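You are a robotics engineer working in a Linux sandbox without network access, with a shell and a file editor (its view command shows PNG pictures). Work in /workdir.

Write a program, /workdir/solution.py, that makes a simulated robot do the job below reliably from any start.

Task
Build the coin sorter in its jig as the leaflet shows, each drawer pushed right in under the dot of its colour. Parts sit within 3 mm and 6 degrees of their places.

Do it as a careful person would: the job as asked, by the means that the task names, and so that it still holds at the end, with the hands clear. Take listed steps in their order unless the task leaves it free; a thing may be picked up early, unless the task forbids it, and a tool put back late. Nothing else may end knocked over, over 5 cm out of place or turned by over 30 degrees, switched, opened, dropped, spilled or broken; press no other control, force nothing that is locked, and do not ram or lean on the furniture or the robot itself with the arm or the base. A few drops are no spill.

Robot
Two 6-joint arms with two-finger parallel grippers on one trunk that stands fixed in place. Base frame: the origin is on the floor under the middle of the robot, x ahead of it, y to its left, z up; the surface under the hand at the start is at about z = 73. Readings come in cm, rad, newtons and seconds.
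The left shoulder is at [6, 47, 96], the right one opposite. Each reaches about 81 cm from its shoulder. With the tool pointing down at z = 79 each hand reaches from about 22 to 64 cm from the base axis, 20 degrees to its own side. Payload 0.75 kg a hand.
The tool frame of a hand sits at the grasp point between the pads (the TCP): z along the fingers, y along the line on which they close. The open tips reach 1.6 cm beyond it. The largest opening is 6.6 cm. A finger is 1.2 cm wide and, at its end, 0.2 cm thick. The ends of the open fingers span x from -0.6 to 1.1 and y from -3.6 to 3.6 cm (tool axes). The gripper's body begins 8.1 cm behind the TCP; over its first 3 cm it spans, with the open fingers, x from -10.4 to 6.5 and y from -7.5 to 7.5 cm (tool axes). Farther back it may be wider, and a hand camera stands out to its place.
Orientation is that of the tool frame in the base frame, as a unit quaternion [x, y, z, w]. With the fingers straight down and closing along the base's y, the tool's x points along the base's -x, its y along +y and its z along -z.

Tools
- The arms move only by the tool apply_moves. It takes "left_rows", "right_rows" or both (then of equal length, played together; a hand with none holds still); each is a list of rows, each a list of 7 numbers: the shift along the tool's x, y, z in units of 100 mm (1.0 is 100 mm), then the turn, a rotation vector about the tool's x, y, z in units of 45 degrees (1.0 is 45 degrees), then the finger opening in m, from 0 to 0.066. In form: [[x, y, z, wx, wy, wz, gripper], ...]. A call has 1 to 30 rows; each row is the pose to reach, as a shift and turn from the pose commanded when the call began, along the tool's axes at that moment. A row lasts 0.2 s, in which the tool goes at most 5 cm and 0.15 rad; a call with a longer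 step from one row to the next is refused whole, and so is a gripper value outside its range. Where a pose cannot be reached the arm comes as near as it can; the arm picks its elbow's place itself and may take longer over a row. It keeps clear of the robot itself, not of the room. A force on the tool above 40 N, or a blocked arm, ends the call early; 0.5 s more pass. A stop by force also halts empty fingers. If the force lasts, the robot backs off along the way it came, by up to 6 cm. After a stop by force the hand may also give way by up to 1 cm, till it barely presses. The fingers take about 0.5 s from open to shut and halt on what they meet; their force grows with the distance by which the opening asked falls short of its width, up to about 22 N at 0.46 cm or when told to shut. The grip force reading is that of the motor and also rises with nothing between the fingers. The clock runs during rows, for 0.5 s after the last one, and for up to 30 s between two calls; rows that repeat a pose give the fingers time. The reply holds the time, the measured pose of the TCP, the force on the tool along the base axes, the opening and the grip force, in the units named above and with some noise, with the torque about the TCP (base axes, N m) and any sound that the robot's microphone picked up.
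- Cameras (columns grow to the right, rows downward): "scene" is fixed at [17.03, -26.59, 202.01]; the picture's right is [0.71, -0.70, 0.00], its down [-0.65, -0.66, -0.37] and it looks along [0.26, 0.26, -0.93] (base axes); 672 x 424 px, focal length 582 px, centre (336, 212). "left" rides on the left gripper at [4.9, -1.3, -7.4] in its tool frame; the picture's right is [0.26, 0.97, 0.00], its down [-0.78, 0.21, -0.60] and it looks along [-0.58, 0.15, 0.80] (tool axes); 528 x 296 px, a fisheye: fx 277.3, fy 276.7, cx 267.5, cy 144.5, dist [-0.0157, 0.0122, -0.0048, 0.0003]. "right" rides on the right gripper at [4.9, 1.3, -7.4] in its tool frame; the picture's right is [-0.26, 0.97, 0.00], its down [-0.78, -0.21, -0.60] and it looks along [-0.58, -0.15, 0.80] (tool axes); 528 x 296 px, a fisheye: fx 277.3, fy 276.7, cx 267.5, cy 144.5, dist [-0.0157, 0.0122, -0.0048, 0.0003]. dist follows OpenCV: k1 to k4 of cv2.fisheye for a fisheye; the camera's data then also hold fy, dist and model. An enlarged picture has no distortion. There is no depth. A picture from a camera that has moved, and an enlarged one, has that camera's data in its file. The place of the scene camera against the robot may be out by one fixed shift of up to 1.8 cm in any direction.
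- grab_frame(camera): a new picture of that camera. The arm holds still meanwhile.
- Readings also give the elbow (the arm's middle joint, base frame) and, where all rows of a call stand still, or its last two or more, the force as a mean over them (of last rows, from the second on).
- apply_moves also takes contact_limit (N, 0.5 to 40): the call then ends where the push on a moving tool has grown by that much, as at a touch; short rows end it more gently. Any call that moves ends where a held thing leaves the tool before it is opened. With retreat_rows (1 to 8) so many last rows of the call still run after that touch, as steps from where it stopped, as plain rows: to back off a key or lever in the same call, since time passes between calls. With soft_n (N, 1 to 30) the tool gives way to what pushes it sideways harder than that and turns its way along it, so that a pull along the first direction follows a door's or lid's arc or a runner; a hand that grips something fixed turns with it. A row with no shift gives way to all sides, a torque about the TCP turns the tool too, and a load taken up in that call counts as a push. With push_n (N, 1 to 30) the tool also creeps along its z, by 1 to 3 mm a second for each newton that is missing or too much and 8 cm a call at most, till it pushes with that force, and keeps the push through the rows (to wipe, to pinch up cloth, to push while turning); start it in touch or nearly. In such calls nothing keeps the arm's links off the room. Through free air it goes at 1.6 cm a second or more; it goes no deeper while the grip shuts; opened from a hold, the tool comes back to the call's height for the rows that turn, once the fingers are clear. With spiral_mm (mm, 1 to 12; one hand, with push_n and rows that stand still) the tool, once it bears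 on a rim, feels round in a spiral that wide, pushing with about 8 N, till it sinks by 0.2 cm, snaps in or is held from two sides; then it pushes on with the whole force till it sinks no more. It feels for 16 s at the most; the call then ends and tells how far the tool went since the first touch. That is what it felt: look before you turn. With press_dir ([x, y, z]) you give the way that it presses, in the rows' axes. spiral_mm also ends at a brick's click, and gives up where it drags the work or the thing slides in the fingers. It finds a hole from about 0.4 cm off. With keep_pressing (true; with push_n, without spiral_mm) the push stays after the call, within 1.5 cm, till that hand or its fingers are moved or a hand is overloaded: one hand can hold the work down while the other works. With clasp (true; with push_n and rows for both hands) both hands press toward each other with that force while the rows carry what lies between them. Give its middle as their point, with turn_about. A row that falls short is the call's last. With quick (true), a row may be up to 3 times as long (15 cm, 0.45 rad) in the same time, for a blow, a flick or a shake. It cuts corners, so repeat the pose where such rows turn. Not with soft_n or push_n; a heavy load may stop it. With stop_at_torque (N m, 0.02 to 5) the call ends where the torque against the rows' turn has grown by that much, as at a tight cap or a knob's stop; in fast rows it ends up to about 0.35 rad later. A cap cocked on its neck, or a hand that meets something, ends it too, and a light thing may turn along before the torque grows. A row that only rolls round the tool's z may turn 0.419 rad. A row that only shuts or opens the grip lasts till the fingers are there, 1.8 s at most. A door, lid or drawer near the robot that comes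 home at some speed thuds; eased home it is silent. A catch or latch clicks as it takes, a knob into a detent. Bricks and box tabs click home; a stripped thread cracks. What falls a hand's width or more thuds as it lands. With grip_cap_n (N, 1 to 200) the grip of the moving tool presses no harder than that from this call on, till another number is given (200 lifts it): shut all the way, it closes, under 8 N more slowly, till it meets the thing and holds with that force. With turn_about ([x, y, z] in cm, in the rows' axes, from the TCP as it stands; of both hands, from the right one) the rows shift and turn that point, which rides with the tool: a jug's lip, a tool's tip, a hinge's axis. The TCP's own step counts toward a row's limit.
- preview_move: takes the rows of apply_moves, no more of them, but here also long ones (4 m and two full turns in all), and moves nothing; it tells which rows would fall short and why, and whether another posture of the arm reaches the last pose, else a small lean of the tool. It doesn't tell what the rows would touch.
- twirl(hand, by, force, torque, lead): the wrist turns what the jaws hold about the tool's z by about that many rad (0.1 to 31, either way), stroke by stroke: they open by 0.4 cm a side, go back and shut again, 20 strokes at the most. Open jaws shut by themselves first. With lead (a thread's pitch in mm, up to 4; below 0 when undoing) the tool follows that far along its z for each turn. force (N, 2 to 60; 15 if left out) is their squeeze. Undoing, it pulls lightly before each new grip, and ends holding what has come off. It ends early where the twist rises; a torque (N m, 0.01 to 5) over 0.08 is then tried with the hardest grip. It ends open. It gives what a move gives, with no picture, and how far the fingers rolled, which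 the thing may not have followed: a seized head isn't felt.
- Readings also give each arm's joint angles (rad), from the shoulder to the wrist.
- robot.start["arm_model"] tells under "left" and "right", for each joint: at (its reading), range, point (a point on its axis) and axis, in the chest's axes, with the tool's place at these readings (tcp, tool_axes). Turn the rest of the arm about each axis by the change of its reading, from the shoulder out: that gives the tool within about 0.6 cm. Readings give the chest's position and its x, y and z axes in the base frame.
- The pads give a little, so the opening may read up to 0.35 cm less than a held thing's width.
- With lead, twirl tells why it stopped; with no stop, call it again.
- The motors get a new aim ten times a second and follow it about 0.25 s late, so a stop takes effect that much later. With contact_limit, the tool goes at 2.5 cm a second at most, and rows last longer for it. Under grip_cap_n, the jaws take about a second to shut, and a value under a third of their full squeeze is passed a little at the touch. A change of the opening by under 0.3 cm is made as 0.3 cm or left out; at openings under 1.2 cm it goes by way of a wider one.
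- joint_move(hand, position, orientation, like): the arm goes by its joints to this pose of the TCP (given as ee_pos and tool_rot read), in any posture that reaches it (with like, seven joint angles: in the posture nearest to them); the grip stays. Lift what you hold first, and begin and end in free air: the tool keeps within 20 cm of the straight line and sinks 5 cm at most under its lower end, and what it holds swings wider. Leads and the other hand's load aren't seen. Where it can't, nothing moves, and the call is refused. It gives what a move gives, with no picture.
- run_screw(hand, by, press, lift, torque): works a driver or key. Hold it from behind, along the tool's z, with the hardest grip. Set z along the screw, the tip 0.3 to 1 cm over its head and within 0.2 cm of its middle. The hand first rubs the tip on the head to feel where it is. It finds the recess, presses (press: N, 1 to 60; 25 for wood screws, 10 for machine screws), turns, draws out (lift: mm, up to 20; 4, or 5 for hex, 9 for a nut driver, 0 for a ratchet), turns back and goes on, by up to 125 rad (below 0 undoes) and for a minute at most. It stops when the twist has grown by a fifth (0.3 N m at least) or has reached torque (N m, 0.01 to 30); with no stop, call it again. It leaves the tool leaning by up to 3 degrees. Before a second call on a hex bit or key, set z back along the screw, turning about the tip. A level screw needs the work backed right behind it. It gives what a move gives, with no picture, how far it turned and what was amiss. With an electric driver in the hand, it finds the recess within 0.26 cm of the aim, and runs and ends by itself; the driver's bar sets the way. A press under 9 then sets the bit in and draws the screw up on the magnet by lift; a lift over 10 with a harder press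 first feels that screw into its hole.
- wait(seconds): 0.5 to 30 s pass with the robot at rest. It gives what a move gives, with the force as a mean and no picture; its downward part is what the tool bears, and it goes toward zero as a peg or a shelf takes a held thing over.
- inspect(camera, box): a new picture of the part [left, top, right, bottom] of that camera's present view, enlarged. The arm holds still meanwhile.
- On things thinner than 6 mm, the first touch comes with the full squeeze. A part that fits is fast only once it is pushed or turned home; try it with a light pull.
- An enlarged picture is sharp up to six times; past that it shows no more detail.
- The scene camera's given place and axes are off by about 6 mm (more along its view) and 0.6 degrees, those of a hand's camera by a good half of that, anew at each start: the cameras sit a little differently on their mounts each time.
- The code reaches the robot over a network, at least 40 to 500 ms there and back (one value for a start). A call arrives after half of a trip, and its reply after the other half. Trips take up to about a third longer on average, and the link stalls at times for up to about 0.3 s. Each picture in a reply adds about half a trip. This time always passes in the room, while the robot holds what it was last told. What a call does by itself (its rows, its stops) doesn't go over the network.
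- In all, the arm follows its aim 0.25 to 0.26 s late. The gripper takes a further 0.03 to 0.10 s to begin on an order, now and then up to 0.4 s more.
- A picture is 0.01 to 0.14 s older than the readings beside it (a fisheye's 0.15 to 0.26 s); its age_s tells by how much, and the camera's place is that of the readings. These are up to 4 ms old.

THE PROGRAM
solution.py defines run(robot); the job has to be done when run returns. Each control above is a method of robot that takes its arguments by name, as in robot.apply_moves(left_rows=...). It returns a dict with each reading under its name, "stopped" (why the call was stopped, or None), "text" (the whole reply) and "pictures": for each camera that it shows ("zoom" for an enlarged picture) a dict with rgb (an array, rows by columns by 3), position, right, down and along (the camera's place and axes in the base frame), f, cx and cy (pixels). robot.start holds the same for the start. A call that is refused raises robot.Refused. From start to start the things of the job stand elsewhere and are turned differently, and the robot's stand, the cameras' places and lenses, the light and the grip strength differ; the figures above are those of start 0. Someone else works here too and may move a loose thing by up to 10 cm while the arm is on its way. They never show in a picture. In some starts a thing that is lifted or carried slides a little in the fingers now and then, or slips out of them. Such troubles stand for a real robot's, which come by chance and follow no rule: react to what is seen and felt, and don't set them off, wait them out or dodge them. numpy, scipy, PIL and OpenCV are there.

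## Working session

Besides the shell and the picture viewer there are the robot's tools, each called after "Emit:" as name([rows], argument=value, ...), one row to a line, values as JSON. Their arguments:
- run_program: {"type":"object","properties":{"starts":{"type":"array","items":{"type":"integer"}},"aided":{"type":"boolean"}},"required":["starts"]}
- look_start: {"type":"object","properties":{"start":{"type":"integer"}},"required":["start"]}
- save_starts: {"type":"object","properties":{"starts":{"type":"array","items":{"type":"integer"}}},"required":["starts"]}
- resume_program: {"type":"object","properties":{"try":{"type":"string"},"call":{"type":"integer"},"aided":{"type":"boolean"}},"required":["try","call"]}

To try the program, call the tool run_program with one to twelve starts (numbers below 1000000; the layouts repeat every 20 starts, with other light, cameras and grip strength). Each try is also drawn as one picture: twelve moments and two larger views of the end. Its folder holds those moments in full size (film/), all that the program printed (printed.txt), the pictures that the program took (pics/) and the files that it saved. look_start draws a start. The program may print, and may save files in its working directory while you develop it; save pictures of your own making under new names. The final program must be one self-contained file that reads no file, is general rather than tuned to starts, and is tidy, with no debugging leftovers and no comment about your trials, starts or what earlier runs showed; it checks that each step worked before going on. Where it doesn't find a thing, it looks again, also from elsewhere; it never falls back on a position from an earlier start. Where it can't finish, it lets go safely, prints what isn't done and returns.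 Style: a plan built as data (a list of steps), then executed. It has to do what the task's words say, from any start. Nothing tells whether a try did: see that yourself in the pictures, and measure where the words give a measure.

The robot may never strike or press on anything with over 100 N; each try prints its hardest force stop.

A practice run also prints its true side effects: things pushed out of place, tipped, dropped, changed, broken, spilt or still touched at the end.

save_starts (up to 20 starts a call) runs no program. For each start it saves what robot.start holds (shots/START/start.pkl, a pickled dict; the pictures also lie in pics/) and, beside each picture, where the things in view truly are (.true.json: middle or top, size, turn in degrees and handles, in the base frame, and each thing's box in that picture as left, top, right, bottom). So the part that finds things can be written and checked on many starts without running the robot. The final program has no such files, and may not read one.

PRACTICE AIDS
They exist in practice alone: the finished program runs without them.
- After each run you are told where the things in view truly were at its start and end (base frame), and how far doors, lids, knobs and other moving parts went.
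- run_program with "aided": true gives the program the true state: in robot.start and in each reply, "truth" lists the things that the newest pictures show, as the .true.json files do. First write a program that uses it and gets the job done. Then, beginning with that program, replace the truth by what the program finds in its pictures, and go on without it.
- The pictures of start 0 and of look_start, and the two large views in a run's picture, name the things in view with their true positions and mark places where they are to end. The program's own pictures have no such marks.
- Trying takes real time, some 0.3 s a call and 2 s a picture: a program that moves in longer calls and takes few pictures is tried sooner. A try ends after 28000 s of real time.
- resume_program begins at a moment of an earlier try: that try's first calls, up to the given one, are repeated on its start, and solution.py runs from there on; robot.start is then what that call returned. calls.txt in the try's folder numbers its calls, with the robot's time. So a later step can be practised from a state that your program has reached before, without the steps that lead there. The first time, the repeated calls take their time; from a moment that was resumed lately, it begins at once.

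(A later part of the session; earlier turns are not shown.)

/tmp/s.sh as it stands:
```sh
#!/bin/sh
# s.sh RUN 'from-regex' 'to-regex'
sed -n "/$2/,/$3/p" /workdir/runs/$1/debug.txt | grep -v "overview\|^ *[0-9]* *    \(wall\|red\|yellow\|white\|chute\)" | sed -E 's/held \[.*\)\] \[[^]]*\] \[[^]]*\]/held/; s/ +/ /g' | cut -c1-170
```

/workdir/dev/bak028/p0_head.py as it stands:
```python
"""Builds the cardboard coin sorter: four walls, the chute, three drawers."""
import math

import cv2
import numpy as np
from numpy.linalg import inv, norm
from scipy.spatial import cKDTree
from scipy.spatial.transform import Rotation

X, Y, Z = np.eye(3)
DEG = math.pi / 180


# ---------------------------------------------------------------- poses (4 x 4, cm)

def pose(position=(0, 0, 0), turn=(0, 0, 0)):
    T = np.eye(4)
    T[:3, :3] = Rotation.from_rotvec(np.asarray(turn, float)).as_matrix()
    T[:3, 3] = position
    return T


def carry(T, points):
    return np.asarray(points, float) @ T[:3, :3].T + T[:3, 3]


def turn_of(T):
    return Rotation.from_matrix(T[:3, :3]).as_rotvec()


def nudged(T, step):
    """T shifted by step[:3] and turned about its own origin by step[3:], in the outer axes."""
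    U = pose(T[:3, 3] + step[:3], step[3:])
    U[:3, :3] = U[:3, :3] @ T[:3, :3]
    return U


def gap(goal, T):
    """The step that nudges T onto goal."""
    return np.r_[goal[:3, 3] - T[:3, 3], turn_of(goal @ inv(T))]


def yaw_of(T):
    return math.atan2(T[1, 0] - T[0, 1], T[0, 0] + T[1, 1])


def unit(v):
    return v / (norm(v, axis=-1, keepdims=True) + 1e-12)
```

Emit:
run_program(starts=[56,57,58,59,60,61,62,63,64,65,135,155])

```text
start 56: the program ran to its end; ended at 819 s after 343 calls; force stops 0; side effects: none; picture: runs/031_start56/film.png
truly, at the start (base frame, cm): sorter wall middle [52.0, 16.0, 78.9], turned -90.0 degrees; sorter wall middle [52.0, 20.2, 78.9], turned -90.0 degrees; sorter wall middle [52.0, 24.4, 78.9], turned -90.0 degrees; sorter wall middle [52.0, 28.6, 78.9], turned -90.0 degrees; coin chute middle [65.0, 18.5, 79.8], turned -90.0 degrees; white coin drawer middle [45.9, -26.5, 76.8], turned -90.0 degrees; yellow coin drawer middle [58.9, -22.0, 76.8], turned -90.0 degrees; red coin drawer middle [45.9, -17.5, 76.8], turned -90.0 degrees; sorter plinth middle [53.0, 0.0, 76.5], turned -90.0 degrees; sorter board middle [54.0, 0.0, 74.7], turned -90.0 degrees
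truly, at the end (base frame, cm): sorter wall middle [53.0, -8.6, 79.6], turned 90.0 degrees; sorter wall middle [53.0, -2.8, 79.6], turned -90.0 degrees; sorter wall middle [53.0, 3.0, 79.6], turned -90.0 degrees; sorter wall middle [53.1, 8.8, 79.6], turned -90.0 degrees; coin chute middle [53.0, 0.1, 85.8], turned -90.0 degrees; white coin drawer middle [52.7, 5.9, 78.6], turned -90.0 degrees; yellow coin drawer middle [52.7, 0.1, 78.6], turned -90.0 degrees; red coin drawer middle [52.7, -5.7, 78.6], turned -90.0 degrees
273 push in the white drawer: the white drawer has shifted in the fingers
343 The coin sorter is built.

start 57: the program ran to its end; ended at 794 s after 296 calls; force stops 0; side effects: none; picture: runs/031_start57/film.png
truly, at the start (base frame, cm): sorter wall middle [52.0, 16.0, 78.9], turned -90.0 degrees; sorter wall middle [52.0, 20.2, 78.9], turned -90.0 degrees; sorter wall middle [52.0, 24.4, 78.9], turned -90.0 degrees; sorter wall middle [52.0, 28.6, 78.9], turned -90.0 degrees; coin chute middle [65.0, 18.5, 79.8], turned -90.0 degrees; white coin drawer middle [45.8, -26.5, 76.8], turned -90.0 degrees; yellow coin drawer middle [58.8, -22.0, 76.8], turned -90.0 degrees; red coin drawer middle [45.8, -17.5, 76.8], turned -90.0 degrees; sorter plinth middle [53.0, 0.0, 76.5], turned -90.0 degrees; sorter board middle [54.0, 0.0, 74.7], turned -90.0 degrees
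truly, at the end (base frame, cm): sorter wall middle [53.0, -8.7, 79.6], turned 90.0 degrees; sorter wall middle [53.1, -2.9, 79.6], turned -90.0 degrees; sorter wall middle [53.1, 2.9, 79.6], turned -90.0 degrees; sorter wall middle [53.1, 8.7, 79.6], turned -90.0 degrees; coin chute middle [53.1, 0.0, 85.8], turned -90.0 degrees; white coin drawer middle [52.7, 5.9, 78.6], turned -90.0 degrees; yellow coin drawer middle [52.7, 0.1, 78.6], turned -90.0 degrees; red coin drawer middle [52.7, -5.8, 78.6], turned -90.0 degrees
296 The coin sorter is built.

start 58: the program ran to its end; ended at 724 s after 326 calls; force stops 0; side effects: none; picture: runs/031_start58/film.png
truly, at the start (base frame, cm): sorter wall middle [52.0, 16.0, 78.9], turned -90.0 degrees; sorter wall middle [52.0, 20.2, 78.9], turned -90.0 degrees; sorter wall middle [52.0, 24.4, 78.9], turned -90.0 degrees; sorter wall middle [52.0, 28.6, 78.9], turned -90.0 degrees; coin chute middle [65.0, 18.5, 79.8], turned -90.0 degrees; white coin drawer middle [45.9, -26.5, 76.8], turned -90.0 degrees; yellow coin drawer middle [58.9, -22.0, 76.8], turned -90.0 degrees; red coin drawer middle [45.9, -17.5, 76.8], turned -90.0 degrees; sorter plinth middle [53.0, 0.0, 76.5], turned -90.0 degrees; sorter board middle [54.0, 0.0, 74.7], turned -90.0 degrees
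truly, at the end (base frame, cm): sorter wall middle [53.1, -8.7, 79.6], turned 90.0 degrees; sorter wall middle [53.1, -2.9, 79.6], turned -90.0 degrees; sorter wall middle [53.1, 2.9, 79.6], turned -89.0 degrees; sorter wall middle [53.1, 8.7, 79.6], turned -90.0 degrees; coin chute middle [53.1, 0.0, 85.8], turned -90.0 degrees; white coin drawer middle [52.7, 5.8, 78.6], turned -90.0 degrees; yellow coin drawer middle [52.7, 0.0, 78.6], turned -89.0 degrees; red coin drawer middle [52.7, -5.8, 78.6], turned -90.0 degrees
190 !! chute held up 1.0097816309766248
326 The coin sorter is built.

start 59: the program ran to its end; ended at 704 s after 298 calls; force stops 0; side effects: none; picture: runs/031_start59/film.png
truly, at the start (base frame, cm): sorter wall middle [52.0, 16.0, 78.9], turned -90.0 degrees; sorter wall middle [52.0, 20.2, 78.9], turned -90.0 degrees; sorter wall middle [52.0, 24.4, 78.9], turned -90.0 degrees; sorter wall middle [52.0, 28.6, 78.9], turned -90.0 degrees; coin chute middle [65.0, 18.5, 79.8], turned -90.0 degrees; white coin drawer middle [45.9, -26.5, 76.8], turned -90.0 degrees; yellow coin drawer middle [58.9, -22.0, 76.8], turned -90.0 degrees; red coin drawer middle [45.9, -17.5, 76.8], turned -90.0 degrees; sorter plinth middle [53.0, 0.0, 76.5], turned -90.0 degrees; sorter board middle [54.0, 0.0, 74.7], turned -90.0 degrees
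truly, at the end (base frame, cm): sorter wall middle [53.1, -8.7, 79.6], turned 90.0 degrees; sorter wall middle [53.1, -2.9, 79.6], turned -90.0 degrees; sorter wall middle [53.1, 2.9, 79.6], turned -90.0 degrees; sorter wall middle [53.1, 8.7, 79.6], turned -90.0 degrees; coin chute middle [53.1, 0.0, 85.8], turned -90.0 degrees; white coin drawer middle [52.7, 5.9, 78.6], turned -90.0 degrees; yellow coin drawer middle [52.7, 0.0, 78.6], turned -90.0 degrees; red coin drawer middle [52.7, -5.9, 78.6], turned -90.0 degrees
298 The coin sorter is built.

start 60: the program ran to its end; ended at 674 s after 304 calls; force stops 0; side effects: none; picture: runs/031_start60/film.png
truly, at the start (base frame, cm): sorter wall middle [52.0, 16.0, 78.9], turned -90.0 degrees; sorter wall middle [52.0, 20.2, 78.9], turned -90.0 degrees; sorter wall middle [52.0, 24.4, 78.9], turned -90.0 degrees; sorter wall middle [52.0, 28.6, 78.9], turned -90.0 degrees; coin chute middle [65.0, 18.5, 79.8], turned -90.0 degrees; white coin drawer middle [45.8, -26.5, 76.8], turned -90.0 degrees; yellow coin drawer middle [58.8, -22.0, 76.8], turned -90.0 degrees; red coin drawer middle [45.8, -17.5, 76.8], turned -90.0 degrees; sorter plinth middle [53.0, 0.0, 76.5], turned -90.0 degrees; sorter board middle [54.0, 0.0, 74.7], turned -90.0 degrees
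truly, at the end (base frame, cm): sorter wall middle [53.1, -8.7, 79.6], turned 90.0 degrees; sorter wall middle [53.1, -2.9, 79.6], turned -90.0 degrees; sorter wall middle [53.1, 2.9, 79.6], turned -90.0 degrees; sorter wall middle [53.1, 8.7, 79.6], turned -90.0 degrees; coin chute middle [53.1, 0.0, 85.8], turned -90.0 degrees; white coin drawer middle [52.7, 5.8, 78.6], turned -90.0 degrees; yellow coin drawer middle [52.7, 0.0, 78.6], turned -90.0 degrees; red coin drawer middle [52.7, -5.9, 78.6], turned -90.0 degrees
304 The coin sorter is built.

start 61: the program ran to its end; ended at 696 s after 295 calls; force stops 0; side effects: none; picture: runs/031_start61/film.png
truly, at the start (base frame, cm): sorter wall middle [52.0, 16.0, 78.9], turned -90.0 degrees; sorter wall middle [52.0, 20.2, 78.9], turned -90.0 degrees; sorter wall middle [52.0, 24.4, 78.9], turned -90.0 degrees; sorter wall middle [52.0, 28.6, 78.9], turned -90.0 degrees; coin chute middle [65.0, 18.5, 79.8], turned -90.0 degrees; white coin drawer middle [45.8, -26.5, 76.8], turned -90.0 degrees; yellow coin drawer middle [58.8, -22.0, 76.8], turned -90.0 degrees; red coin drawer middle [45.8, -17.5, 76.8], turned -90.0 degrees; sorter plinth middle [53.0, 0.0, 76.5], turned -90.0 degrees; sorter board middle [54.0, 0.0, 74.7], turned -90.0 degrees
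truly, at the end (base frame, cm): sorter wall middle [53.1, -8.7, 79.6], turned 90.0 degrees; sorter wall middle [53.1, -2.9, 79.6], turned -90.0 degrees; sorter wall middle [53.1, 2.9, 79.6], turned -89.0 degrees; sorter wall middle [53.0, 8.7, 79.6], turned -91.0 degrees; coin chute middle [53.1, 0.0, 85.8], turned -90.0 degrees; white coin drawer middle [52.7, 5.8, 78.6], turned -90.0 degrees; yellow coin drawer middle [52.7, -0.1, 78.6], turned -90.0 degrees; red coin drawer middle [52.7, -5.9, 78.6], turned -90.0 degrees
295 The coin sorter is built.

start 62: the program ran to its end; ended at 756 s after 314 calls; force stops 0; side effects: none; picture: runs/031_start62/film.png
truly, at the start (base frame, cm): sorter wall middle [52.0, 16.0, 78.9], turned -90.0 degrees; sorter wall middle [52.0, 20.2, 78.9], turned -90.0 degrees; sorter wall middle [52.0, 24.4, 78.9], turned -90.0 degrees; sorter wall middle [52.0, 28.6, 78.9], turned -90.0 degrees; coin chute middle [65.0, 18.5, 79.8], turned -90.0 degrees; white coin drawer middle [45.9, -26.5, 76.8], turned -90.0 degrees; yellow coin drawer middle [58.9, -22.0, 76.8], turned -90.0 degrees; red coin drawer middle [45.9, -17.5, 76.8], turned -90.0 degrees; sorter plinth middle [53.0, 0.0, 76.5], turned -90.0 degrees; sorter board middle [54.0, 0.0, 74.7], turned -90.0 degrees
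truly, at the end (base frame, cm): sorter wall middle [53.1, -8.8, 79.6], turned 90.0 degrees; sorter wall middle [53.1, -3.0, 79.6], turned -90.0 degrees; sorter wall middle [53.1, 2.8, 79.6], turned -90.0 degrees; sorter wall middle [53.1, 8.6, 79.6], turned -90.0 degrees; coin chute middle [53.1, 0.0, 85.8], turned -90.0 degrees; white coin drawer middle [52.7, 5.8, 78.6], turned -90.0 degrees; yellow coin drawer middle [52.7, -0.1, 78.6], turned -90.0 degrees; red coin drawer middle [52.7, -5.9, 78.6], turned -90.0 degrees
314 The coin sorter is built.

start 63: the program ran to its end; ended at 835 s after 375 calls; force stops 0; side effects: none; picture: runs/031_start63/film.png
truly, at the start (base frame, cm): sorter wall middle [52.0, 11.0, 78.9], turned -90.0 degrees; sorter wall middle [52.0, 15.2, 78.9], turned -90.0 degrees; sorter wall middle [52.0, 19.4, 78.9], turned -90.0 degrees; sorter wall middle [52.0, 23.6, 78.9], turned -90.0 degrees; coin chute middle [65.0, 13.5, 79.8], turned -90.0 degrees; white coin drawer middle [45.8, -31.5, 76.8], turned -90.0 degrees; yellow coin drawer middle [58.8, -27.0, 76.8], turned -90.0 degrees; red coin drawer middle [45.8, -22.5, 76.8], turned -90.0 degrees; sorter plinth middle [53.0, -5.0, 76.5], turned -90.0 degrees; sorter board middle [54.0, -5.0, 74.7], turned -90.0 degrees
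truly, at the end (base frame, cm): sorter wall middle [53.1, -13.7, 79.6], turned 90.0 degrees; sorter wall middle [53.1, -7.9, 79.6], turned 90.0 degrees; sorter wall middle [53.1, -2.1, 79.6], turned -90.0 degrees; sorter wall middle [53.1, 3.7, 79.6], turned -90.0 degrees; coin chute middle [53.1, -5.0, 85.8], turned -90.0 degrees; white coin drawer middle [52.7, 0.7, 78.6], turned -90.0 degrees; yellow coin drawer middle [52.7, -5.1, 78.6], turned -90.0 degrees; red coin drawer middle [52.7, -10.8, 78.6], turned -90.0 degrees
308 !! DIP right 0.0 0.0
310 push in the white drawer: the fingers missed the white drawer
375 The coin sorter is built.

start 64: the program ran to its end; ended at 755 s after 330 calls; force stops 0; side effects: none; picture: runs/031_start64/film.png
truly, at the start (base frame, cm): sorter wall middle [52.0, 16.0, 78.9], turned -90.0 degrees; sorter wall middle [52.0, 20.2, 78.9], turned -90.0 degrees; sorter wall middle [52.0, 24.4, 78.9], turned -90.0 degrees; sorter wall middle [52.0, 28.6, 78.9], turned -90.0 degrees; coin chute middle [65.0, 18.5, 79.8], turned -90.0 degrees; white coin drawer middle [45.9, -26.5, 76.8], turned -90.0 degrees; yellow coin drawer middle [58.9, -22.0, 76.8], turned -90.0 degrees; red coin drawer middle [45.9, -17.5, 76.8], turned -90.0 degrees; sorter plinth middle [53.0, 0.0, 76.5], turned -90.0 degrees; sorter board middle [54.0, 0.0, 74.7], turned -90.0 degrees
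truly, at the end (base frame, cm): sorter wall middle [53.1, -8.7, 79.6], turned 90.0 degrees; sorter wall middle [53.1, -2.9, 79.6], turned -90.0 degrees; sorter wall middle [53.1, 2.9, 79.6], turned -89.0 degrees; sorter wall middle [53.0, 8.7, 79.6], turned -90.0 degrees; coin chute middle [53.1, 0.0, 85.8], turned -90.0 degrees; white coin drawer middle [52.7, 5.7, 78.6], turned -90.0 degrees; yellow coin drawer middle [52.7, -0.1, 78.6], turned -89.0 degrees; red coin drawer middle [52.7, -5.8, 78.6], turned -89.0 degrees
330 The coin sorter is built.

start 65: the program ran to its end; ended at 774 s after 334 calls; force stops 0; side effects: none; picture: runs/031_start65/film.png
truly, at the start (base frame, cm): sorter wall middle [52.0, 11.0, 78.9], turned -90.0 degrees; sorter wall middle [52.0, 15.2, 78.9], turned -90.0 degrees; sorter wall middle [52.0, 19.4, 78.9], turned -90.0 degrees; sorter wall middle [52.0, 23.6, 78.9], turned -90.0 degrees; coin chute middle [65.0, 13.5, 79.8], turned -90.0 degrees; white coin drawer middle [45.8, -31.5, 76.8], turned -90.0 degrees; yellow coin drawer middle [58.8, -27.0, 76.8], turned -90.0 degrees; red coin drawer middle [45.8, -22.5, 76.8], turned -90.0 degrees; sorter plinth middle [53.0, -5.0, 76.5], turned -90.0 degrees; sorter board middle [54.0, -5.0, 74.7], turned -90.0 degrees
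truly, at the end (base frame, cm): sorter wall middle [53.1, -13.8, 79.6], turned 90.0 degrees; sorter wall middle [53.1, -8.0, 79.6], turned 90.0 degrees; sorter wall middle [53.1, -2.2, 79.6], turned -90.0 degrees; sorter wall middle [53.1, 3.6, 79.6], turned -90.0 degrees; coin chute middle [53.1, -5.1, 85.8], turned -90.0 degrees; white coin drawer middle [52.7, 0.7, 78.6], turned -90.0 degrees; yellow coin drawer middle [52.7, -5.1, 78.6], turned -89.0 degrees; red coin drawer middle [52.7, -10.9, 78.6], turned -90.0 degrees
334 The coin sorter is built.

start 135: the program ran to its end; ended at 862 s after 390 calls; force stops 0; side effects: none; picture: runs/031_start135/film.png
truly, at the start (base frame, cm): sorter wall middle [52.0, 6.0, 78.9], turned -90.0 degrees; sorter wall middle [52.0, 10.2, 78.9], turned -90.0 degrees; sorter wall middle [52.0, 14.4, 78.9], turned -90.0 degrees; sorter wall middle [52.0, 18.6, 78.9], turned -90.0 degrees; coin chute middle [65.0, 8.5, 79.8], turned -90.0 degrees; white coin drawer middle [45.8, -36.5, 76.8], turned -90.0 degrees; yellow coin drawer middle [58.8, -32.0, 76.8], turned -90.0 degrees; red coin drawer middle [45.8, -27.5, 76.8], turned -90.0 degrees; sorter plinth middle [53.0, -10.0, 76.5], turned -90.0 degrees; sorter board middle [54.0, -10.0, 74.7], turned -90.0 degrees
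truly, at the end (base frame, cm): sorter wall middle [53.1, -18.7, 79.6], turned 90.0 degrees; sorter wall middle [53.1, -12.9, 79.6], turned 90.0 degrees; sorter wall middle [53.1, -7.1, 79.6], turned 90.0 degrees; sorter wall middle [53.1, -1.3, 79.6], turned -90.0 degrees; coin chute middle [53.1, -10.0, 85.8], turned -90.0 degrees; white coin drawer middle [52.7, -4.2, 78.6], turned -90.0 degrees; yellow coin drawer middle [52.7, -10.1, 78.6], turned -90.0 degrees; red coin drawer middle [52.7, -15.9, 78.6], turned -90.0 degrees
261 !! drawer blocked 0 [-3.11 -0.11 -0.23]
390 The coin sorter is built.

start 155: the program ran to its end; ended at 935 s after 381 calls; force stops 0; side effects: none; picture: runs/031_start155/film.png
truly, at the start (base frame, cm): sorter wall middle [52.0, 6.0, 78.9], turned -90.0 degrees; sorter wall middle [52.0, 10.2, 78.9], turned -90.0 degrees; sorter wall middle [52.0, 14.4, 78.9], turned -90.0 degrees; sorter wall middle [52.0, 18.6, 78.9], turned -90.0 degrees; coin chute middle [65.0, 8.5, 79.8], turned -90.0 degrees; white coin drawer middle [45.8, -36.5, 76.8], turned -90.0 degrees; yellow coin drawer middle [58.8, -32.0, 76.8], turned -90.0 degrees; red coin drawer middle [45.8, -27.5, 76.8], turned -90.0 degrees; sorter plinth middle [53.0, -10.0, 76.5], turned -90.0 degrees; sorter board middle [54.0, -10.0, 74.7], turned -90.0 degrees
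truly, at the end (base frame, cm): sorter wall middle [53.1, -18.7, 79.6], turned 90.0 degrees; sorter wall middle [53.1, -12.9, 79.6], turned 90.0 degrees; sorter wall middle [53.1, -7.1, 79.6], turned 90.0 degrees; sorter wall middle [53.1, -1.3, 79.6], turned -90.0 degrees; coin chute middle [53.1, -10.0, 85.8], turned -90.0 degrees; white coin drawer middle [52.7, -4.2, 78.6], turned -90.0 degrees; yellow coin drawer middle [52.7, -10.1, 78.6], turned -90.0 degrees; red coin drawer middle [52.7, -15.9, 78.6], turned -90.0 degrees
312 !! DIP right 0.1 0.0
314 push in the white drawer: the fingers missed the white drawer
381 The coin sorter is built.
```

```bash
cd /workdir/runs; /tmp/s.sh 031_start58 "STEP set the chute" "STEP push in the red" | cut -c1-150; echo; /tmp/s.sh 031_start135 "STEP push in the red" "STEP push in the yellow" | head -18| cut -c1-150; echo; /tmp/s.sh 031_start56 "STEP push in the white" "shifted"| cut -c1-150; echo; grep -H "RESULT wall .* [123] \[" 02[6-9]_*/debug.txt 03*/debug.txt | cut -c1-120; grep -c "POOR" 031*/debug.txt | grep -v ":0"; grep -H "^ *[0-9]* front" 031*/debug.txt | wc -l
```

```text
157 STEP set the chute into the notches
161 take chute left 2 432 points, 78% 210 points, 91% [-0.18 -0.07 0.05] [ 0.19 -0.17 0.05] [v35]
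168 grip 3.9 [ 0.04 -0.03 0.17] [0.04 0.07 0.28]
171 held 132 points, 62% slid [-0.28 -0.03 -0. ] [-0.19 0.15 -2.06] at [10.82 18.48 7.72] [ 0.06 0.15 -2.15] [v36]
176 held 278 points, 78% slid [0.16 0.06 0.25] [0.27 0.31 1.87] at [-1.05 -0.05 14.44] [ 0.85 -0.5 1.61] [v37] [v38]
179 held 261 points, 79% slid [ 0.05 -0.08 -0.12] [-0.37 -0.39 -0.56] at [-0.89 0.08 10.11] [-0.16 -0.66 -0.4 ] [v39] [v40]
180 down 3.4 [-0.01 -0.08 3.54] [-0.43 -0.35 -0.29] [ 2.1 -1.6 2.3]
181 down 2.9 [-0.08 0.02 2.85] [0.3 0.35 0.21] [1.8 1.3 2. ]
182 down 2.2 [-0.2 0.06 1.74] [ 0.48 0.5 -0.11] [-7.7 2.6 2.1]
183 down 2.2 [ 0.24 -0.14 2.05] [-0.46 -0.49 0.22] [0.2 0.4 1.8]
184 down 2.2 [-0.09 0.06 1.84] [ 0.04 0.31 -0.22] [ 9.6 -4.2 -4.6]
185 down 1.5 [ 0.09 -0.07 1.77] [-0.1 -0.19 0.07] [ 2.9 -0.9 2.1]
186 down 0.9 [ 0.09 -0.11 1.14] [-0.24 -0.29 -0.04] [ 1.6 -1. 2.3]
187 down 0.3 [-0.08 -0.02 0.38] [ 0.04 -0.07 -0.13] [-1.7 1.4 5.4]
188 down 0 [-0.04 -0.05 0.29] [-0.18 -0.24 -0.04] [-2.2 2.3 7.9]
190 held 248 points, 78% slid [ 0.39 -0.29 0.23] [-2.09 -1.44 1.58] at [-0.71 -0.18 6.56] [-2.94 -1.91 1.64] [v41] [v42]
190 RESULT chute 0 [ 0.29 -0.18 0.56] [-2.94 -1.91 1.64]
190 !! chute held up 1.0097816309766248
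192 down 3.4 [0. 0.01 1.41] [ 0.07 -0.01 -0.27] [-8.2 4.5 1.9]
193 down 2.9 [ 0.1 -0.04 1.35] [ 0.23 -0.5 -0.17] [12. -6.6 -3.2]
194 down 2.2 [-0.05 -0.06 1.51] [-0.42 0.18 0.27] [10.1 -5.3 -4.1]
195 down 1.5 [-0.08 0.05 1.37] [ 0.03 -0.03 0.03] [-2.4 2.4 -0.7]
196 down 0.9 [ 0.08 -0.04 1.15] [-0.04 -0.27 -0.21] [-7.5 4.9 2.4]
197 down 0.3 [-0.04 0.04 0.12] [0.12 0.21 0.03] [ 1.5 -0.3 2.6]
198 down 0 [0.01 0.02 0.03] [0.01 0.17 0.14] [-6.8 4.4 6.7]
200 held 198 points, 77% slid [-0.17 0.08 0.07] [-0.55 0.03 -0.85] at [-1.16 -0.03 6.08] [ 0.03 0.34 -0.89] [v43] [v44]
200 RESULT chute 1 [-0.16 -0.03 0.08] [ 0.03 0.34 -0.89]
205 look 508 points, 91% [v45]
205 look 698 points, 84% [v46]
205 SITS chute 2 248 points, 90% [-0.06 -0.01 0.04] [ 0. -0.07 -0.62]
205 STEP push in the red drawer

236 STEP push in the red drawer
239 take red drawer right 0 563 points, 71% 188 points, 91% [ 0.08 -0.01 0.01] [ 0.01 0. -0.19] [v53]
249 grip 4.96 [ 0.06 -0.13 0.12] [ 0.25 -0.29 -0.1 ]
252 held 218 points, 80% slid [ 0.07 -0.19 0.1 ] [ 0.28 0.04 -0.11] at [-12.14 -6.59 3.88] [-0.21 2.36 7.46] [v54]
252 inmost 18.768633630979664 [1.01]
256 hover [-5.25 0.25 0.58] [-0.37 2.65 8. ] [1.4 1.2 2.3]
257 stage -4.2 [-4.51 0.02 0.2 ] [-0.88 3.14 7.9 ] [-3.2 -4.5 3.3]
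258 stage -4.15 [-4.48 -0.47 -0. ] [-1. 3.39 7.58] [ 3. 5.8 -4.2]
259 stage -3.45 [-3.77 -0.37 -0.11] [-0.83 3.46 5.8 ] [-4.7 -2.6 3.8]
260 stage -2.9 [-3.26 -0.15 0.03] [-0.57 3.44 2. ] [-4.6 -3.7 2.1]
261 stage -2.6 [-3.11 -0.11 -0.23] [-0.36 3.44 0.24] [-4.4 -6. 2.9]
261 !! drawer blocked 0 [-3.11 -0.11 -0.23]
265 held 359 points, 79% slid [ 0.05 -0.04 0.32] [ 0.43 -6.53 0.08] at [-11.66 -6.05 1.7 ] [-0.34 -2.78 0.12] [v55] [v56]
265 inmost 17.386316568575886 [0.96]
268 hover [-5.28 0.39 0.7 ] [0.28 3.02 8.04] [-2.5 -2.7 1.1]
269 stage -4.2 [-4.02 0.37 0.98] [0.21 2.42 8.03] [-5.4 -5.6 2.4]
270 stage -4.15 [-3.83 -0.3 0.72] [-0.31 2.87 7.84] [1.2 1.1 1.4]
271 stage -3.45 [-3.2 -0.17 0.88] [0.04 3.03 5.92] [-4.1 -6. 2.9]

263 STEP push in the white drawer
266 take white drawer right 0 241 points, 83% 180 points, 81% [-0.02 0.02 0.01] [-0.1 0.03 0.11] [v55]
270 grip 4.97 [ 0.01 -0.08 0. ] [0.04 0.12 0.41]
273 held 220 points, 91% slid [-0.1 -0.12 -0.24] [-0.17 4.49 -0.02] at [-12.44 4.74 2.81] [-1.42 7.54 8.03] [v56]
273 inmost -0.1 [1.17]
273 push in the white drawer: the white drawer has shifted in the fingers
298 STEP push in the white drawer
302 take white drawer left 0 459 points, 78% 162 points, 66% [ 0.07 -0. -0.06] [-0.26 0.13 -0.27] [v62]
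306 grip 4.99 [ 0.09 -0.01 0.07] [-0.3 0.38 0.07]
309 held 197 points, 87% slid [0.03 0.05 0.02] [-0.3 0.21 -0.69] at [-12.44 6.41 3.4 ] [-0.17 3.1 -8.44] [v63]
309 inmost 10.055897416685212 [1.14]
310 hover [-5.24 -0.25 0.72] [ 0.15 3.03 -8.21] [-4.5 6.8 3.2]
311 stage -4.2 [-4.21 -0.35 0.53] [ 0.07 2.99 -8.12] [-4.2 7.2 3.3]
312 stage -4.15 [-4.12 0.2 0.3 ] [ 0.54 3.14 -8.04] [ 4. -9.4 -4. ]
313 stage -3.45 [-3.59 0.17 0.37] [ 0.1 3.38 -6.14] [-4.7 6.6 2. ]
314 stage -2.9 [-2.97 -0.06 0.34] [-0.31 3.01 -2.4 ] [-4. 8.6 3.2]
315 stage -2.6 [-2.67 -0.02 0.07] [ 0.09 3.14 -0.05] [-4.3 8.7 3.3]
316 stage -1.4 [-1.31 0.04 0.12] [0. 3.09 0.02] [-6.2 6.8 3.3]
317 stage 0 [ 0.08 -0.02 0.13] [-0.16 3.17 -0.06] [-5.1 7.9 2.2]
318 held 174 points, 69% slid [-0.01 -0.07 0.05] [ 0.1 -0. -0.79] at [-4.95 5.82 2.18] [-0.03 3. -0.82] [v64]
324 front 694 points, 79% 108 points, 58% [-3.94 -0.03 0. ] [ 0. 0. -0.1] [v65]
328 push [-3.73 -0.17 0.8 ] [-8.8 7.6 4.1]
329 push [-3.74 -0.21 0.81] [-1.7 -3.2 -2.6]
332 front 606 points, 79% 80 points, 60% [ 0.4 0.04 -0. ] [ 0. 0.02 -0.19] [v66]
332 STEP check the sorter
342 SITS wall 4 79 points, 86% [0.03 0.03 0.01] [ 0. -0.28 -0.37]
342 SITS wall 4 48 points, 70% [ 0.06 -0.01 -0.01] [-0.51 -0.77 -0.81]
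342 SITS wall 4 48 points, 94% [ 0.07 0.02 -0.02] [ 0.27 -0.44 -0.34]
342 SITS wall 4 60 points, 88% [0.1 0.06 0.07] [-0.02 -0.3 -0.15]
342 SITS chute 4 752 points, 90% [0.01 0.03 0.04] [ 0.01 -0.19 -0.32]
342 SITS red drawer 4 236 points, 72% [-0.11 -0.04 -0.12] [-1.63 1.3 -1.18]
342 SITS yellow drawer 4 193 points, 79% [-0.1 0.04 -0.07] [-0.43 1.26 -0.87]
342 SITS white drawer 4 197 points, 61% [-0. 0.01 0.09] [-0.12 -0.36 -0.29]
342 SURVEY [] [v67] [v68] [v69] [v70]
342 STEP clear the hands
343 The coin sorter is built.

026_start33/debug.txt:143 RESULT wall left 1 [-0.    0.04  0.07] [ 0.03 -0.62 -0.08]
026_start37/debug.txt:144 RESULT wall left 1 [0.04 0.06 0.05] [ 0.44 -0.73  0.16]
028_start54/debug.txt:145 RESULT wall left 1 [ 0.09 -0.01  0.07] [ 0.46 -1.08 -0.33]
030_start0/debug.txt:102 RESULT wall left 1 [-0.    0.03  0.11] [-0.94 -1.7  -0.35]
031_start64/debug.txt:124 RESULT wall left 1 [-0.03 -0.01  0.08] [ 0.14 -0.37 -0.36]
031_start64/debug.txt:6
72
```

```bash
cd /workdir/runs; grep -n -B1 -A2 "POOR" 031_start64/debug.txt | sed -E 's/ +/ /g' | cut -c1-170; /tmp/s.sh 031_start64 "STEP stand wall 3" "STEP stand wall 4" | cut -c1-150;  /tmp/s.sh 028_start54 "STEP stand wall 4" "RESULT wall left 0" | cut -c1-150
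```

```text
149-173 wider 40 51 points, 17% slid [-0.87 6.21 -3.29] [ 50.57 -3.37 -13. ] [v40]
150:177 POOR LOOK 193 points, 49% 45 points, 98%
151:177 POOR LOOK 189 points, 49% 46 points, 98%
152-178 held [(189 points, 49%, 46 points, 98%), (619 points, 82%, 15 points, 19%)] [0. 0. 0.] [0. 0. 0.] 233 points, 64% slid [-0.26 -0.04 -0.19] [ 0.61 0.27 -0.4 ] at [
153:180 POOR LOOK 75 points, 80% 26 points, 90%
154:180 POOR LOOK 77 points, 82% 28 points, 90%
155-181 held [(77 points, 82%, 28 points, 90%), (717 points, 84%, 68 points, 51%)] [0. 0. 0.] [0. 0. 0.] 348 points, 83% slid [0.17 0.08 0.2 ] [-0.39 -0.33 -0.12] at [-0.
156-182 down 3.4 [0.05 0.02 3.33] [-0.22 0.03 -0.08] [-4.5 3. 2.6]
--
164-190 down 0 [0.12 0.06 0. ] [ 0.09 -0.22 -0.04] [ 8. -3.3 -4.9]
165:191 POOR LOOK 41 points, 93% 0 points, 0%
166:191 POOR LOOK 40 points, 91% 0 points, 0%
167-192 held [(40 points, 91%, 0 points, 0%), (615 points, 88%, 101 points, 63%)] [0. 0. 0.] [0. 0. 0.] 232 points, 77% slid [-0.06 0.02 0.06] [ 0.07 0.19 -0.18] at [-0.9
168-192 RESULT chute 0 [0.06 0.08 0.07] [ 0.16 -0.02 -0.23]
 85 STEP stand wall 3 in its slot
 88 take wall left 1 605 points, 85% 240 points, 87% [ 0.05 0.04 -0.02] [0.02 0.29 0.06] [v21]
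 91 grip 0.42 [ 0.01 0.08 -0. ] [-0.3 -0.03 0.04]
 94 held 54 points, 61% slid [-0.25 0.12 -0.22] [ 0.37 3.05 -0.57] at [-1.21 3.17 3.6 ] [0.8 3.14 0.32] [v22]
 96 held 63 points, 70% slid [ 0.04 0.05 -0.15] [-0.53 1.71 0.28] at [-1.05 2.31 3.09] [-16.8 2.05 -0.09] [v23]
101 hover [ 0.07 -0.5 1.98] [-16.51 -0.18 -0.02] [ 3.7 -6.7 -4.9]
102 touch [-0.07 -0.2 1.1 ] [-15.86 0.04 -0.16] [-3. 4.8 12.9]
103 swept [-0.08 0.08 1.08] [-16.58 -0.1 -0.02] [ 3.7 -9.8 0.7]
104 swept [0.02 0.36 1. ] [-16.52 -0.1 0.55] [-4.4 1.9 12.1]
105 upright [0.05 0.37 1.03] [-8.24 -0.26 -0.2 ] [-1.6 3.8 12.8]
106 down [0.09 0.18 1. ] [ 0.46 -0.36 -0.83] [-3.3 6.2 14.7]
107 held 39 points, 57% slid [-0. -0.03 0.05] [ 0.68 0.34 -0.07] at [-0.95 3.07 1.73] [ 1.08 -0.05 -0.92] [v24]
107 RESULT wall left 0 [0.05 0.17 1.03] [ 1.08 -0.05 -0.92]
113 held 126 points, 75% slid [-0.36 0.05 0.07] [-0.36 0.21 0.53] at [-1.49 2.77 3.11] [-16.28 0.34 0.21] [v25] [v26]
117 hover [-0.07 -0.41 1.51] [-16.07 0.07 -0.32] [ 5.4 -7.7 -4.9]
118 touch [-0.13 -0.23 1.12] [-15.62 -0.01 0.08] [-3.9 7.1 11.3]
119 swept [-0.04 0.07 0.92] [-16.34 0.06 0.21] [ 5. -10.5 -0.5]
120 swept [-0.06 0.2 0.86] [-16.49 0.32 0.66] [ 0.8 -9. 2.4]
121 upright [-0.03 0.14 0.63] [-8.02 0.28 0.07] [-0.7 0.6 9.6]
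122 down [-0.05 0.06 0.07] [ 0.55 0.03 -0.43] [-4.6 6.1 11.3]
124 held 85 points, 68% slid [ 0.09 -0.14 0.1 ] [-0.4 -0.58 0.04] at [-1.03 2.89 0.78] [ 0.14 -0.37 -0.36] [v27] [v28]
124 RESULT wall left 1 [-0.03 -0.01 0.08] [ 0.14 -0.37 -0.36]
128 look 704 points, 86% [v29]
128 SITS wall 1 71 points, 82% [ 0.03 -0.02 0.01] [-0.02 0.16 -0.24]
128 STEP stand wall 4 in its slot
111 STEP stand wall 4 in its slot
114 take wall left 0 453 points, 78% 178 points, 78% [-0.01 0.04 0.04] [-0.05 0.22 0.02] [v26]
118 grip 0.38 [-0.1 -0.06 -0.03] [0.22 0.06 0.09]
121 held 52 points, 75% slid [-0.02 0.01 0.06] [ 0.17 0.99 -0.35] at [-1.08 9.08 4.04] [0.73 1.35 0.02] [v27]
123 held 52 points, 70% slid [ 0.2 0.05 -0.19] [-0.28 0.18 -0.2 ] at [-0.76 8.38 2.62] [-16.17 0.22 -0.14] [v28]
124 hover [ 0.01 -0.29 1.67] [-15.58 -0.13 -0.07] [ 0.8 -1.3 2.8]
125 touch [-0.07 -0.26 1.06] [-16.18 0.04 0.14] [-0.6 0.4 9.7]
126 swept [-0.05 0.18 1.05] [-16.57 0.04 0.2 ] [ 3.9 -7.4 0.8]
127 upright [-0.04 0.37 1.03] [-8.25 0.09 0.01] [-3.3 4.8 12.4]
128 down [0.02 0.33 1.05] [ 0.31 -0.48 -0.19] [-5.3 8.6 15.9]
129 held 33 points, 56% slid [ 0.11 -0. -0.13] [ 0.19 0.86 -0.39] at [-0.93 8.98 1.55] [ 0.46 0.38 -0.72] [v29]
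129 RESULT wall left 0 [0.07 0.28 0.85] [ 0.46 0.38 -0.72]
```

```bash
cd /workdir/dev; ls; cat mk.sh; wc -l p*.py; cat p0_head.py p1_shapes.py
```

```text
G.pkl
arm_dev.py
bak020
bak022
bak026
bak028
bak030
base0.py
blob.py
cams.pkl
dbg.py
e1.py
e2.py
e3.py
e4.py
e5.py
e6.py
e7.py
e9.py
embed.py
fine.npy
gridfit.py
hand4.pkl
mk.sh
old_p5.py
p0_head.py
p1_shapes.py
p2_vision.py
p3_arm.py
p4_world.py
p5_steps.py
pfit.py
replay.py
scams.pkl
shapes_dev.py
t1.py
t10.py
t11.py
t12.py
t13.py
t14.py
t15.py
t16.py
t2.py
t3.py
t4.py
t5.py
t6.py
t7.py
t8.py
t9.py
util.py
vdev.py
#!/bin/sh
cd /workdir/dev; cat p0_head.py p1_shapes.py p2_vision.py p3_arm.py p4_world.py "$@" > ../solution.py; cd ..; python3 -c "import solution"
   50 p0_head.py
  145 p1_shapes.py
  350 p2_vision.py
  239 p3_arm.py
  270 p4_world.py
  534 p5_steps.py
   36 pfit.py
 1624 total
"""Builds the cardboard coin sorter: four walls, the chute, three drawers."""
import math
from collections import Counter, namedtuple

import cv2
import numpy as np
from numpy.linalg import inv, norm
from scipy.spatial import cKDTree
from scipy.spatial.transform import Rotation

X, Y, Z = np.eye(3)
DEG = math.pi / 180


# ---------------------------------------------------------------- poses (4 x 4, cm)

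def pose(position=(0, 0, 0), turn=(0, 0, 0)):
    T = np.eye(4)
    T[:3, :3] = Rotation.from_rotvec(np.asarray(turn, float)).as_matrix()
    T[:3, 3] = position
    return T


def carry(T, points):
    return np.asarray(points, float) @ T[:3, :3].T + T[:3, 3]


def turn_of(T):
    return Rotation.from_matrix(T[:3, :3]).as_rotvec()


def nudged(T, step):
    """T shifted by step[:3] and turned about its own origin by step[3:], in the outer axes."""
    U = pose(T[:3, 3] + step[:3], step[3:])
    U[:3, :3] = U[:3, :3] @ T[:3, :3]
    return U


def gap(goal, T):
    """The step that nudges T onto goal."""
    return np.r_[goal[:3, 3] - T[:3, 3], turn_of(goal @ inv(T))]


def yaw_of(T):
    return math.atan2(T[1, 0] - T[0, 1], T[0, 0] + T[1, 1])


def unit(v):
    return v / (norm(v, axis=-1, keepdims=True) + 1e-12)



# ---------------------------------------------------------------- materials

OTHER, MAT, BLUE, DARKBLUE, SLOT, CARD, FLUTE, WOOD, GREY, RED, YELLOW, WHITE, RAMP, BLACK, SHADE = range(15)
MAT_RGB = (75, 100, 92)
# Ranges of warmth, greenness and log brightness, once the mat has been brought to MAT_RGB.
LOOKS = {
    OTHER: ((-.03, .05), (-.03, .04), (0, 1.5)),
    MAT: ((-.10, -.03), (.10, .19), (-.9, .4)),
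    BLUE: ((-.42, -.2), (-.17, -.04), (-.1, 1)),
    DARKBLUE: ((-.5, -.13), (-.2, 0), (-1.6, -.45)),
    SLOT: ((-.5, .25), (-.25, .1), (-4, -.6)),
    CARD: ((.1, .25), (-.02, .07), (-1.3, .8)),
    FLUTE: ((.05, .25), (-.02, .08), (-1.6, .9)),
    WOOD: ((.07, .25), (-.02, .07), (-.5, 1.2)),
    GREY: ((-.04, .03), (-.04, .03), (-1.2, .8)),
    RED: ((.25, .8), (-.8, -.2), (-2, .6)),
    YELLOW: ((.29, .6), (.03, .25), (-1.2, .8)),
    WHITE: ((-.02, .06), (-.03, .04), (-.6, 1.2)),
    RAMP: ((-.03, .05), (-.03, .03), (.2, 1.3)),
    BLACK: ((-.08, .08), (-.06, .06), (-3, -.75)),
    SHADE: ((.03, .3), (-.05, .08), (-3, 0)),
}
FAMILY = np.arange(len(LOOKS))
FAMILY[[FLUTE, WOOD, SHADE]] = CARD
FAMILY[[WHITE, RAMP, GREY]] = OTHER


# ---------------------------------------------------------------- solids, as lists of (corners, material)

def flat(outline, axis, level):
    return np.insert(np.asarray(outline, float), axis, level, axis=1)


def normal_of(corners):
    return unit(np.cross(corners, np.roll(corners, -1, 0)).sum(0))


def facing(corners, direction):
    return corners if normal_of(corners) @ direction > 0 else corners[::-1]


def loft(rings, face, rim=None):
    if normal_of(rings[0]) @ (rings[-1].mean(0) - rings[0].mean(0)) < 0:
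        rings = [ring[::-1] for ring in rings]
    sides = [(np.array([a[k - 1], a[k], b[k], b[k - 1]]), face if rim is None else rim)
             for a, b in zip(rings, rings[1:]) for k in range(len(a))]
    return [(rings[0][::-1], face), (rings[-1], face)] + sides


def plate(outline, axis, low, high, face, rim=None):
    return loft([flat(outline, axis, low), flat(outline, axis, high)], face, rim)


def decal(outline, axis, level, side, material):
    return [(facing(flat(outline, axis, level + 0.003 * side), side * np.eye(3)[axis]), material)]


def rect(a0, a1, b0, b1):
    return [(a0, b0), (a1, b0), (a1, b1), (a0, b1)]


def block(x0, x1, y0, y1, height, material):
    return plate(rect(x0, x1, y0, y1), 2, 0, height, material)


def circle(a, b, radius, count=16):
    return [(a + radius * math.cos(t), b + radius * math.sin(t)) for t in np.arange(count) * 2 * math.pi / count]


def rounded(a, b, radius):
    return [(sa * (a - radius) + radius * math.cos(t), sb * (b - radius) + radius * math.sin(t))
            for k, (sa, sb) in enumerate(((1, 1), (-1, 1), (-1, -1), (1, -1)))
            for t in (k + np.arange(4) / 3) * math.pi / 2]


# ---------------------------------------------------------------- the kit (x: to the rail, y: to the high end)

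SLOTS = (8.7, 2.9, -2.9, -8.7)
DOTS = {WHITE: (5.8, 0.62), YELLOW: (0.0, 0.71), RED: (-5.8, 0.83)}  # place along the chute, radius
DECK, RAIL, TAB, NOTCH_FLOOR, NOTCH_DEPTH = 1.8, 4.37, 1.1, 6.5, 1.2
TABLE, BOARD = 73.0, 2.0  # the table's height, the board's thickness
JIG_ON_MAT = pose((-1, 0, 0))
GRID = np.array([(x - .02, y, 0, 0, 1, 0) for x in range(-15, 16, 2) for y in np.arange(-30.8, 31, .4)
                 if abs(y % 2 - 1) > .3]
                + [(x, y - .03, 0, 1, 0, 0) for y in range(-31, 32, 2) for x in np.arange(-14.8, 15, .4)
                   if abs(x % 2 - 1) > .3])


def mat_solids():
    return [[(flat(rect(-16, 16, -32, 32), 2, 0), MAT)]]


def plinth_solids():
    outline = rounded(5.5, 10.5, 0.6)
    return ([plate(outline, 2, 0, 0.65, SHADE), plate(outline, 2, 0.65, DECK, BLUE, DARKBLUE),
             plate(rect(RAIL, 5.08, -9.5, 9.5), 2, DECK, 3.0, WOOD)]
            + [decal(rect(-2.53, 2.53, y - 0.28, y + 0.28), 2, DECK, 1, SLOT) for y in SLOTS])


def jig_solids():
    return ([block(5.55 * s, 6.13 * s, -6.3, 6.3, 1.0, GREY) for s in (1, -1)]
            + [block(-3.27, 3.27, 10.57 * s, 11.15 * s, 1.0, GREY) for s in (1, -1)])


def rack_solids():
    return [block(-2.5, 2.5, 0.285 * s, 0.86 * s, 1.4, GREY) for s in (1, -1)]


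def wall_solids():
    half = [(2.3, 0), (2.5, 0.4), (2.5, TAB), (4.3, TAB), (4.3, 7.9), (2.25, 7.9), (2.05, 7.5), (2.05, NOTCH_FLOOR)]
    return [plate(half + [(-x, z) for x, z in half[::-1]], 1, -0.25, 0.25, CARD, FLUTE)]


def chute_top(y):
    return 3.8 + max(y + 4.08, 0) * 0.4


def chute_solids():
    side = [(10.3, 0)] + [(y, chute_top(y)) for y in (10.3, -4.08, -10.3)] + [(-10.3, 0)]
    for y in SLOTS[::-1]:
        notch = [(0.47, 0), (0.29, 0.4), (0.29, NOTCH_DEPTH)]
        side += [(y - a, z) for a, z in notch] + [(y + a, z) for a, z in notch[::-1]]
    solids = [plate(side, 0, x, x + 0.5, CARD, FLUTE) for x in (-2.0, 1.5)]
    solids.append(plate(rect(-1.5, 1.5, 1.4, 3.8), 1, -10.3, -9.8, CARD, FLUTE))
    solids.append(plate(rect(-1.5, 1.5, 1.6, 8.57), 1, 9.8, 10.3, CARD, FLUTE))
    for ends in ((10.0, 7.19), (4.58, 1.54), (-1.31, -4.16)):
        ramp = [(y, chute_top(y) - 0.855) for y in ends] + [(y, chute_top(y) - 1.055) for y in ends[::-1]]
        solids.append(plate(ramp, 0, -1.5, 1.5, RAMP))
    return solids + [decal(circle(y, 2.17, radius), 0, x, s, colour) for colour, (y, radius) in DOTS.items()
                     for x, s in ((-2.0, -1), (-1.5, 1), (1.5, -1), (2.0, 1))]


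def drawer_solids(colour):
    knob = [flat(circle(0, 2.0, radius, 10), 0, -4 - out) for radius, out in ((0.5, 0), (0.71, 0.95), (0.57, 1.3))]
    return ([plate(rect(-4, 4, -2.55, 2.55), 2, 0, 0.3, colour, SHADE), loft(knob, WOOD)]
            + [plate(rect(-4, 3.7, 0.3, 3.6), 1, y, y + 0.3, colour, FLUTE) for y in (-2.55, 2.25)]
            + [plate(rect(-2.25, 2.25, 0.3, 3.6), 0, x, x + 0.3, colour, FLUTE) for x in (-4, 3.7)])


def finger_solids(side):
    sections = ((1.48, -0.1, 0.9, 0, 0.17), (-4, -2.14, 1.92, 0.55, 2.6), (-8, -2.7, 2, 1, 2.6))
    blade = [flat(rect(x0, x1, side * y0, side * y1), 2, z) for z, x0, x1, y0, y1 in sections]
    return [loft(blade, BLACK), plate(circle(1.92, -5.11, 0.85, 12), 1, side * 0.78, side * 2.6, BLACK)]
```

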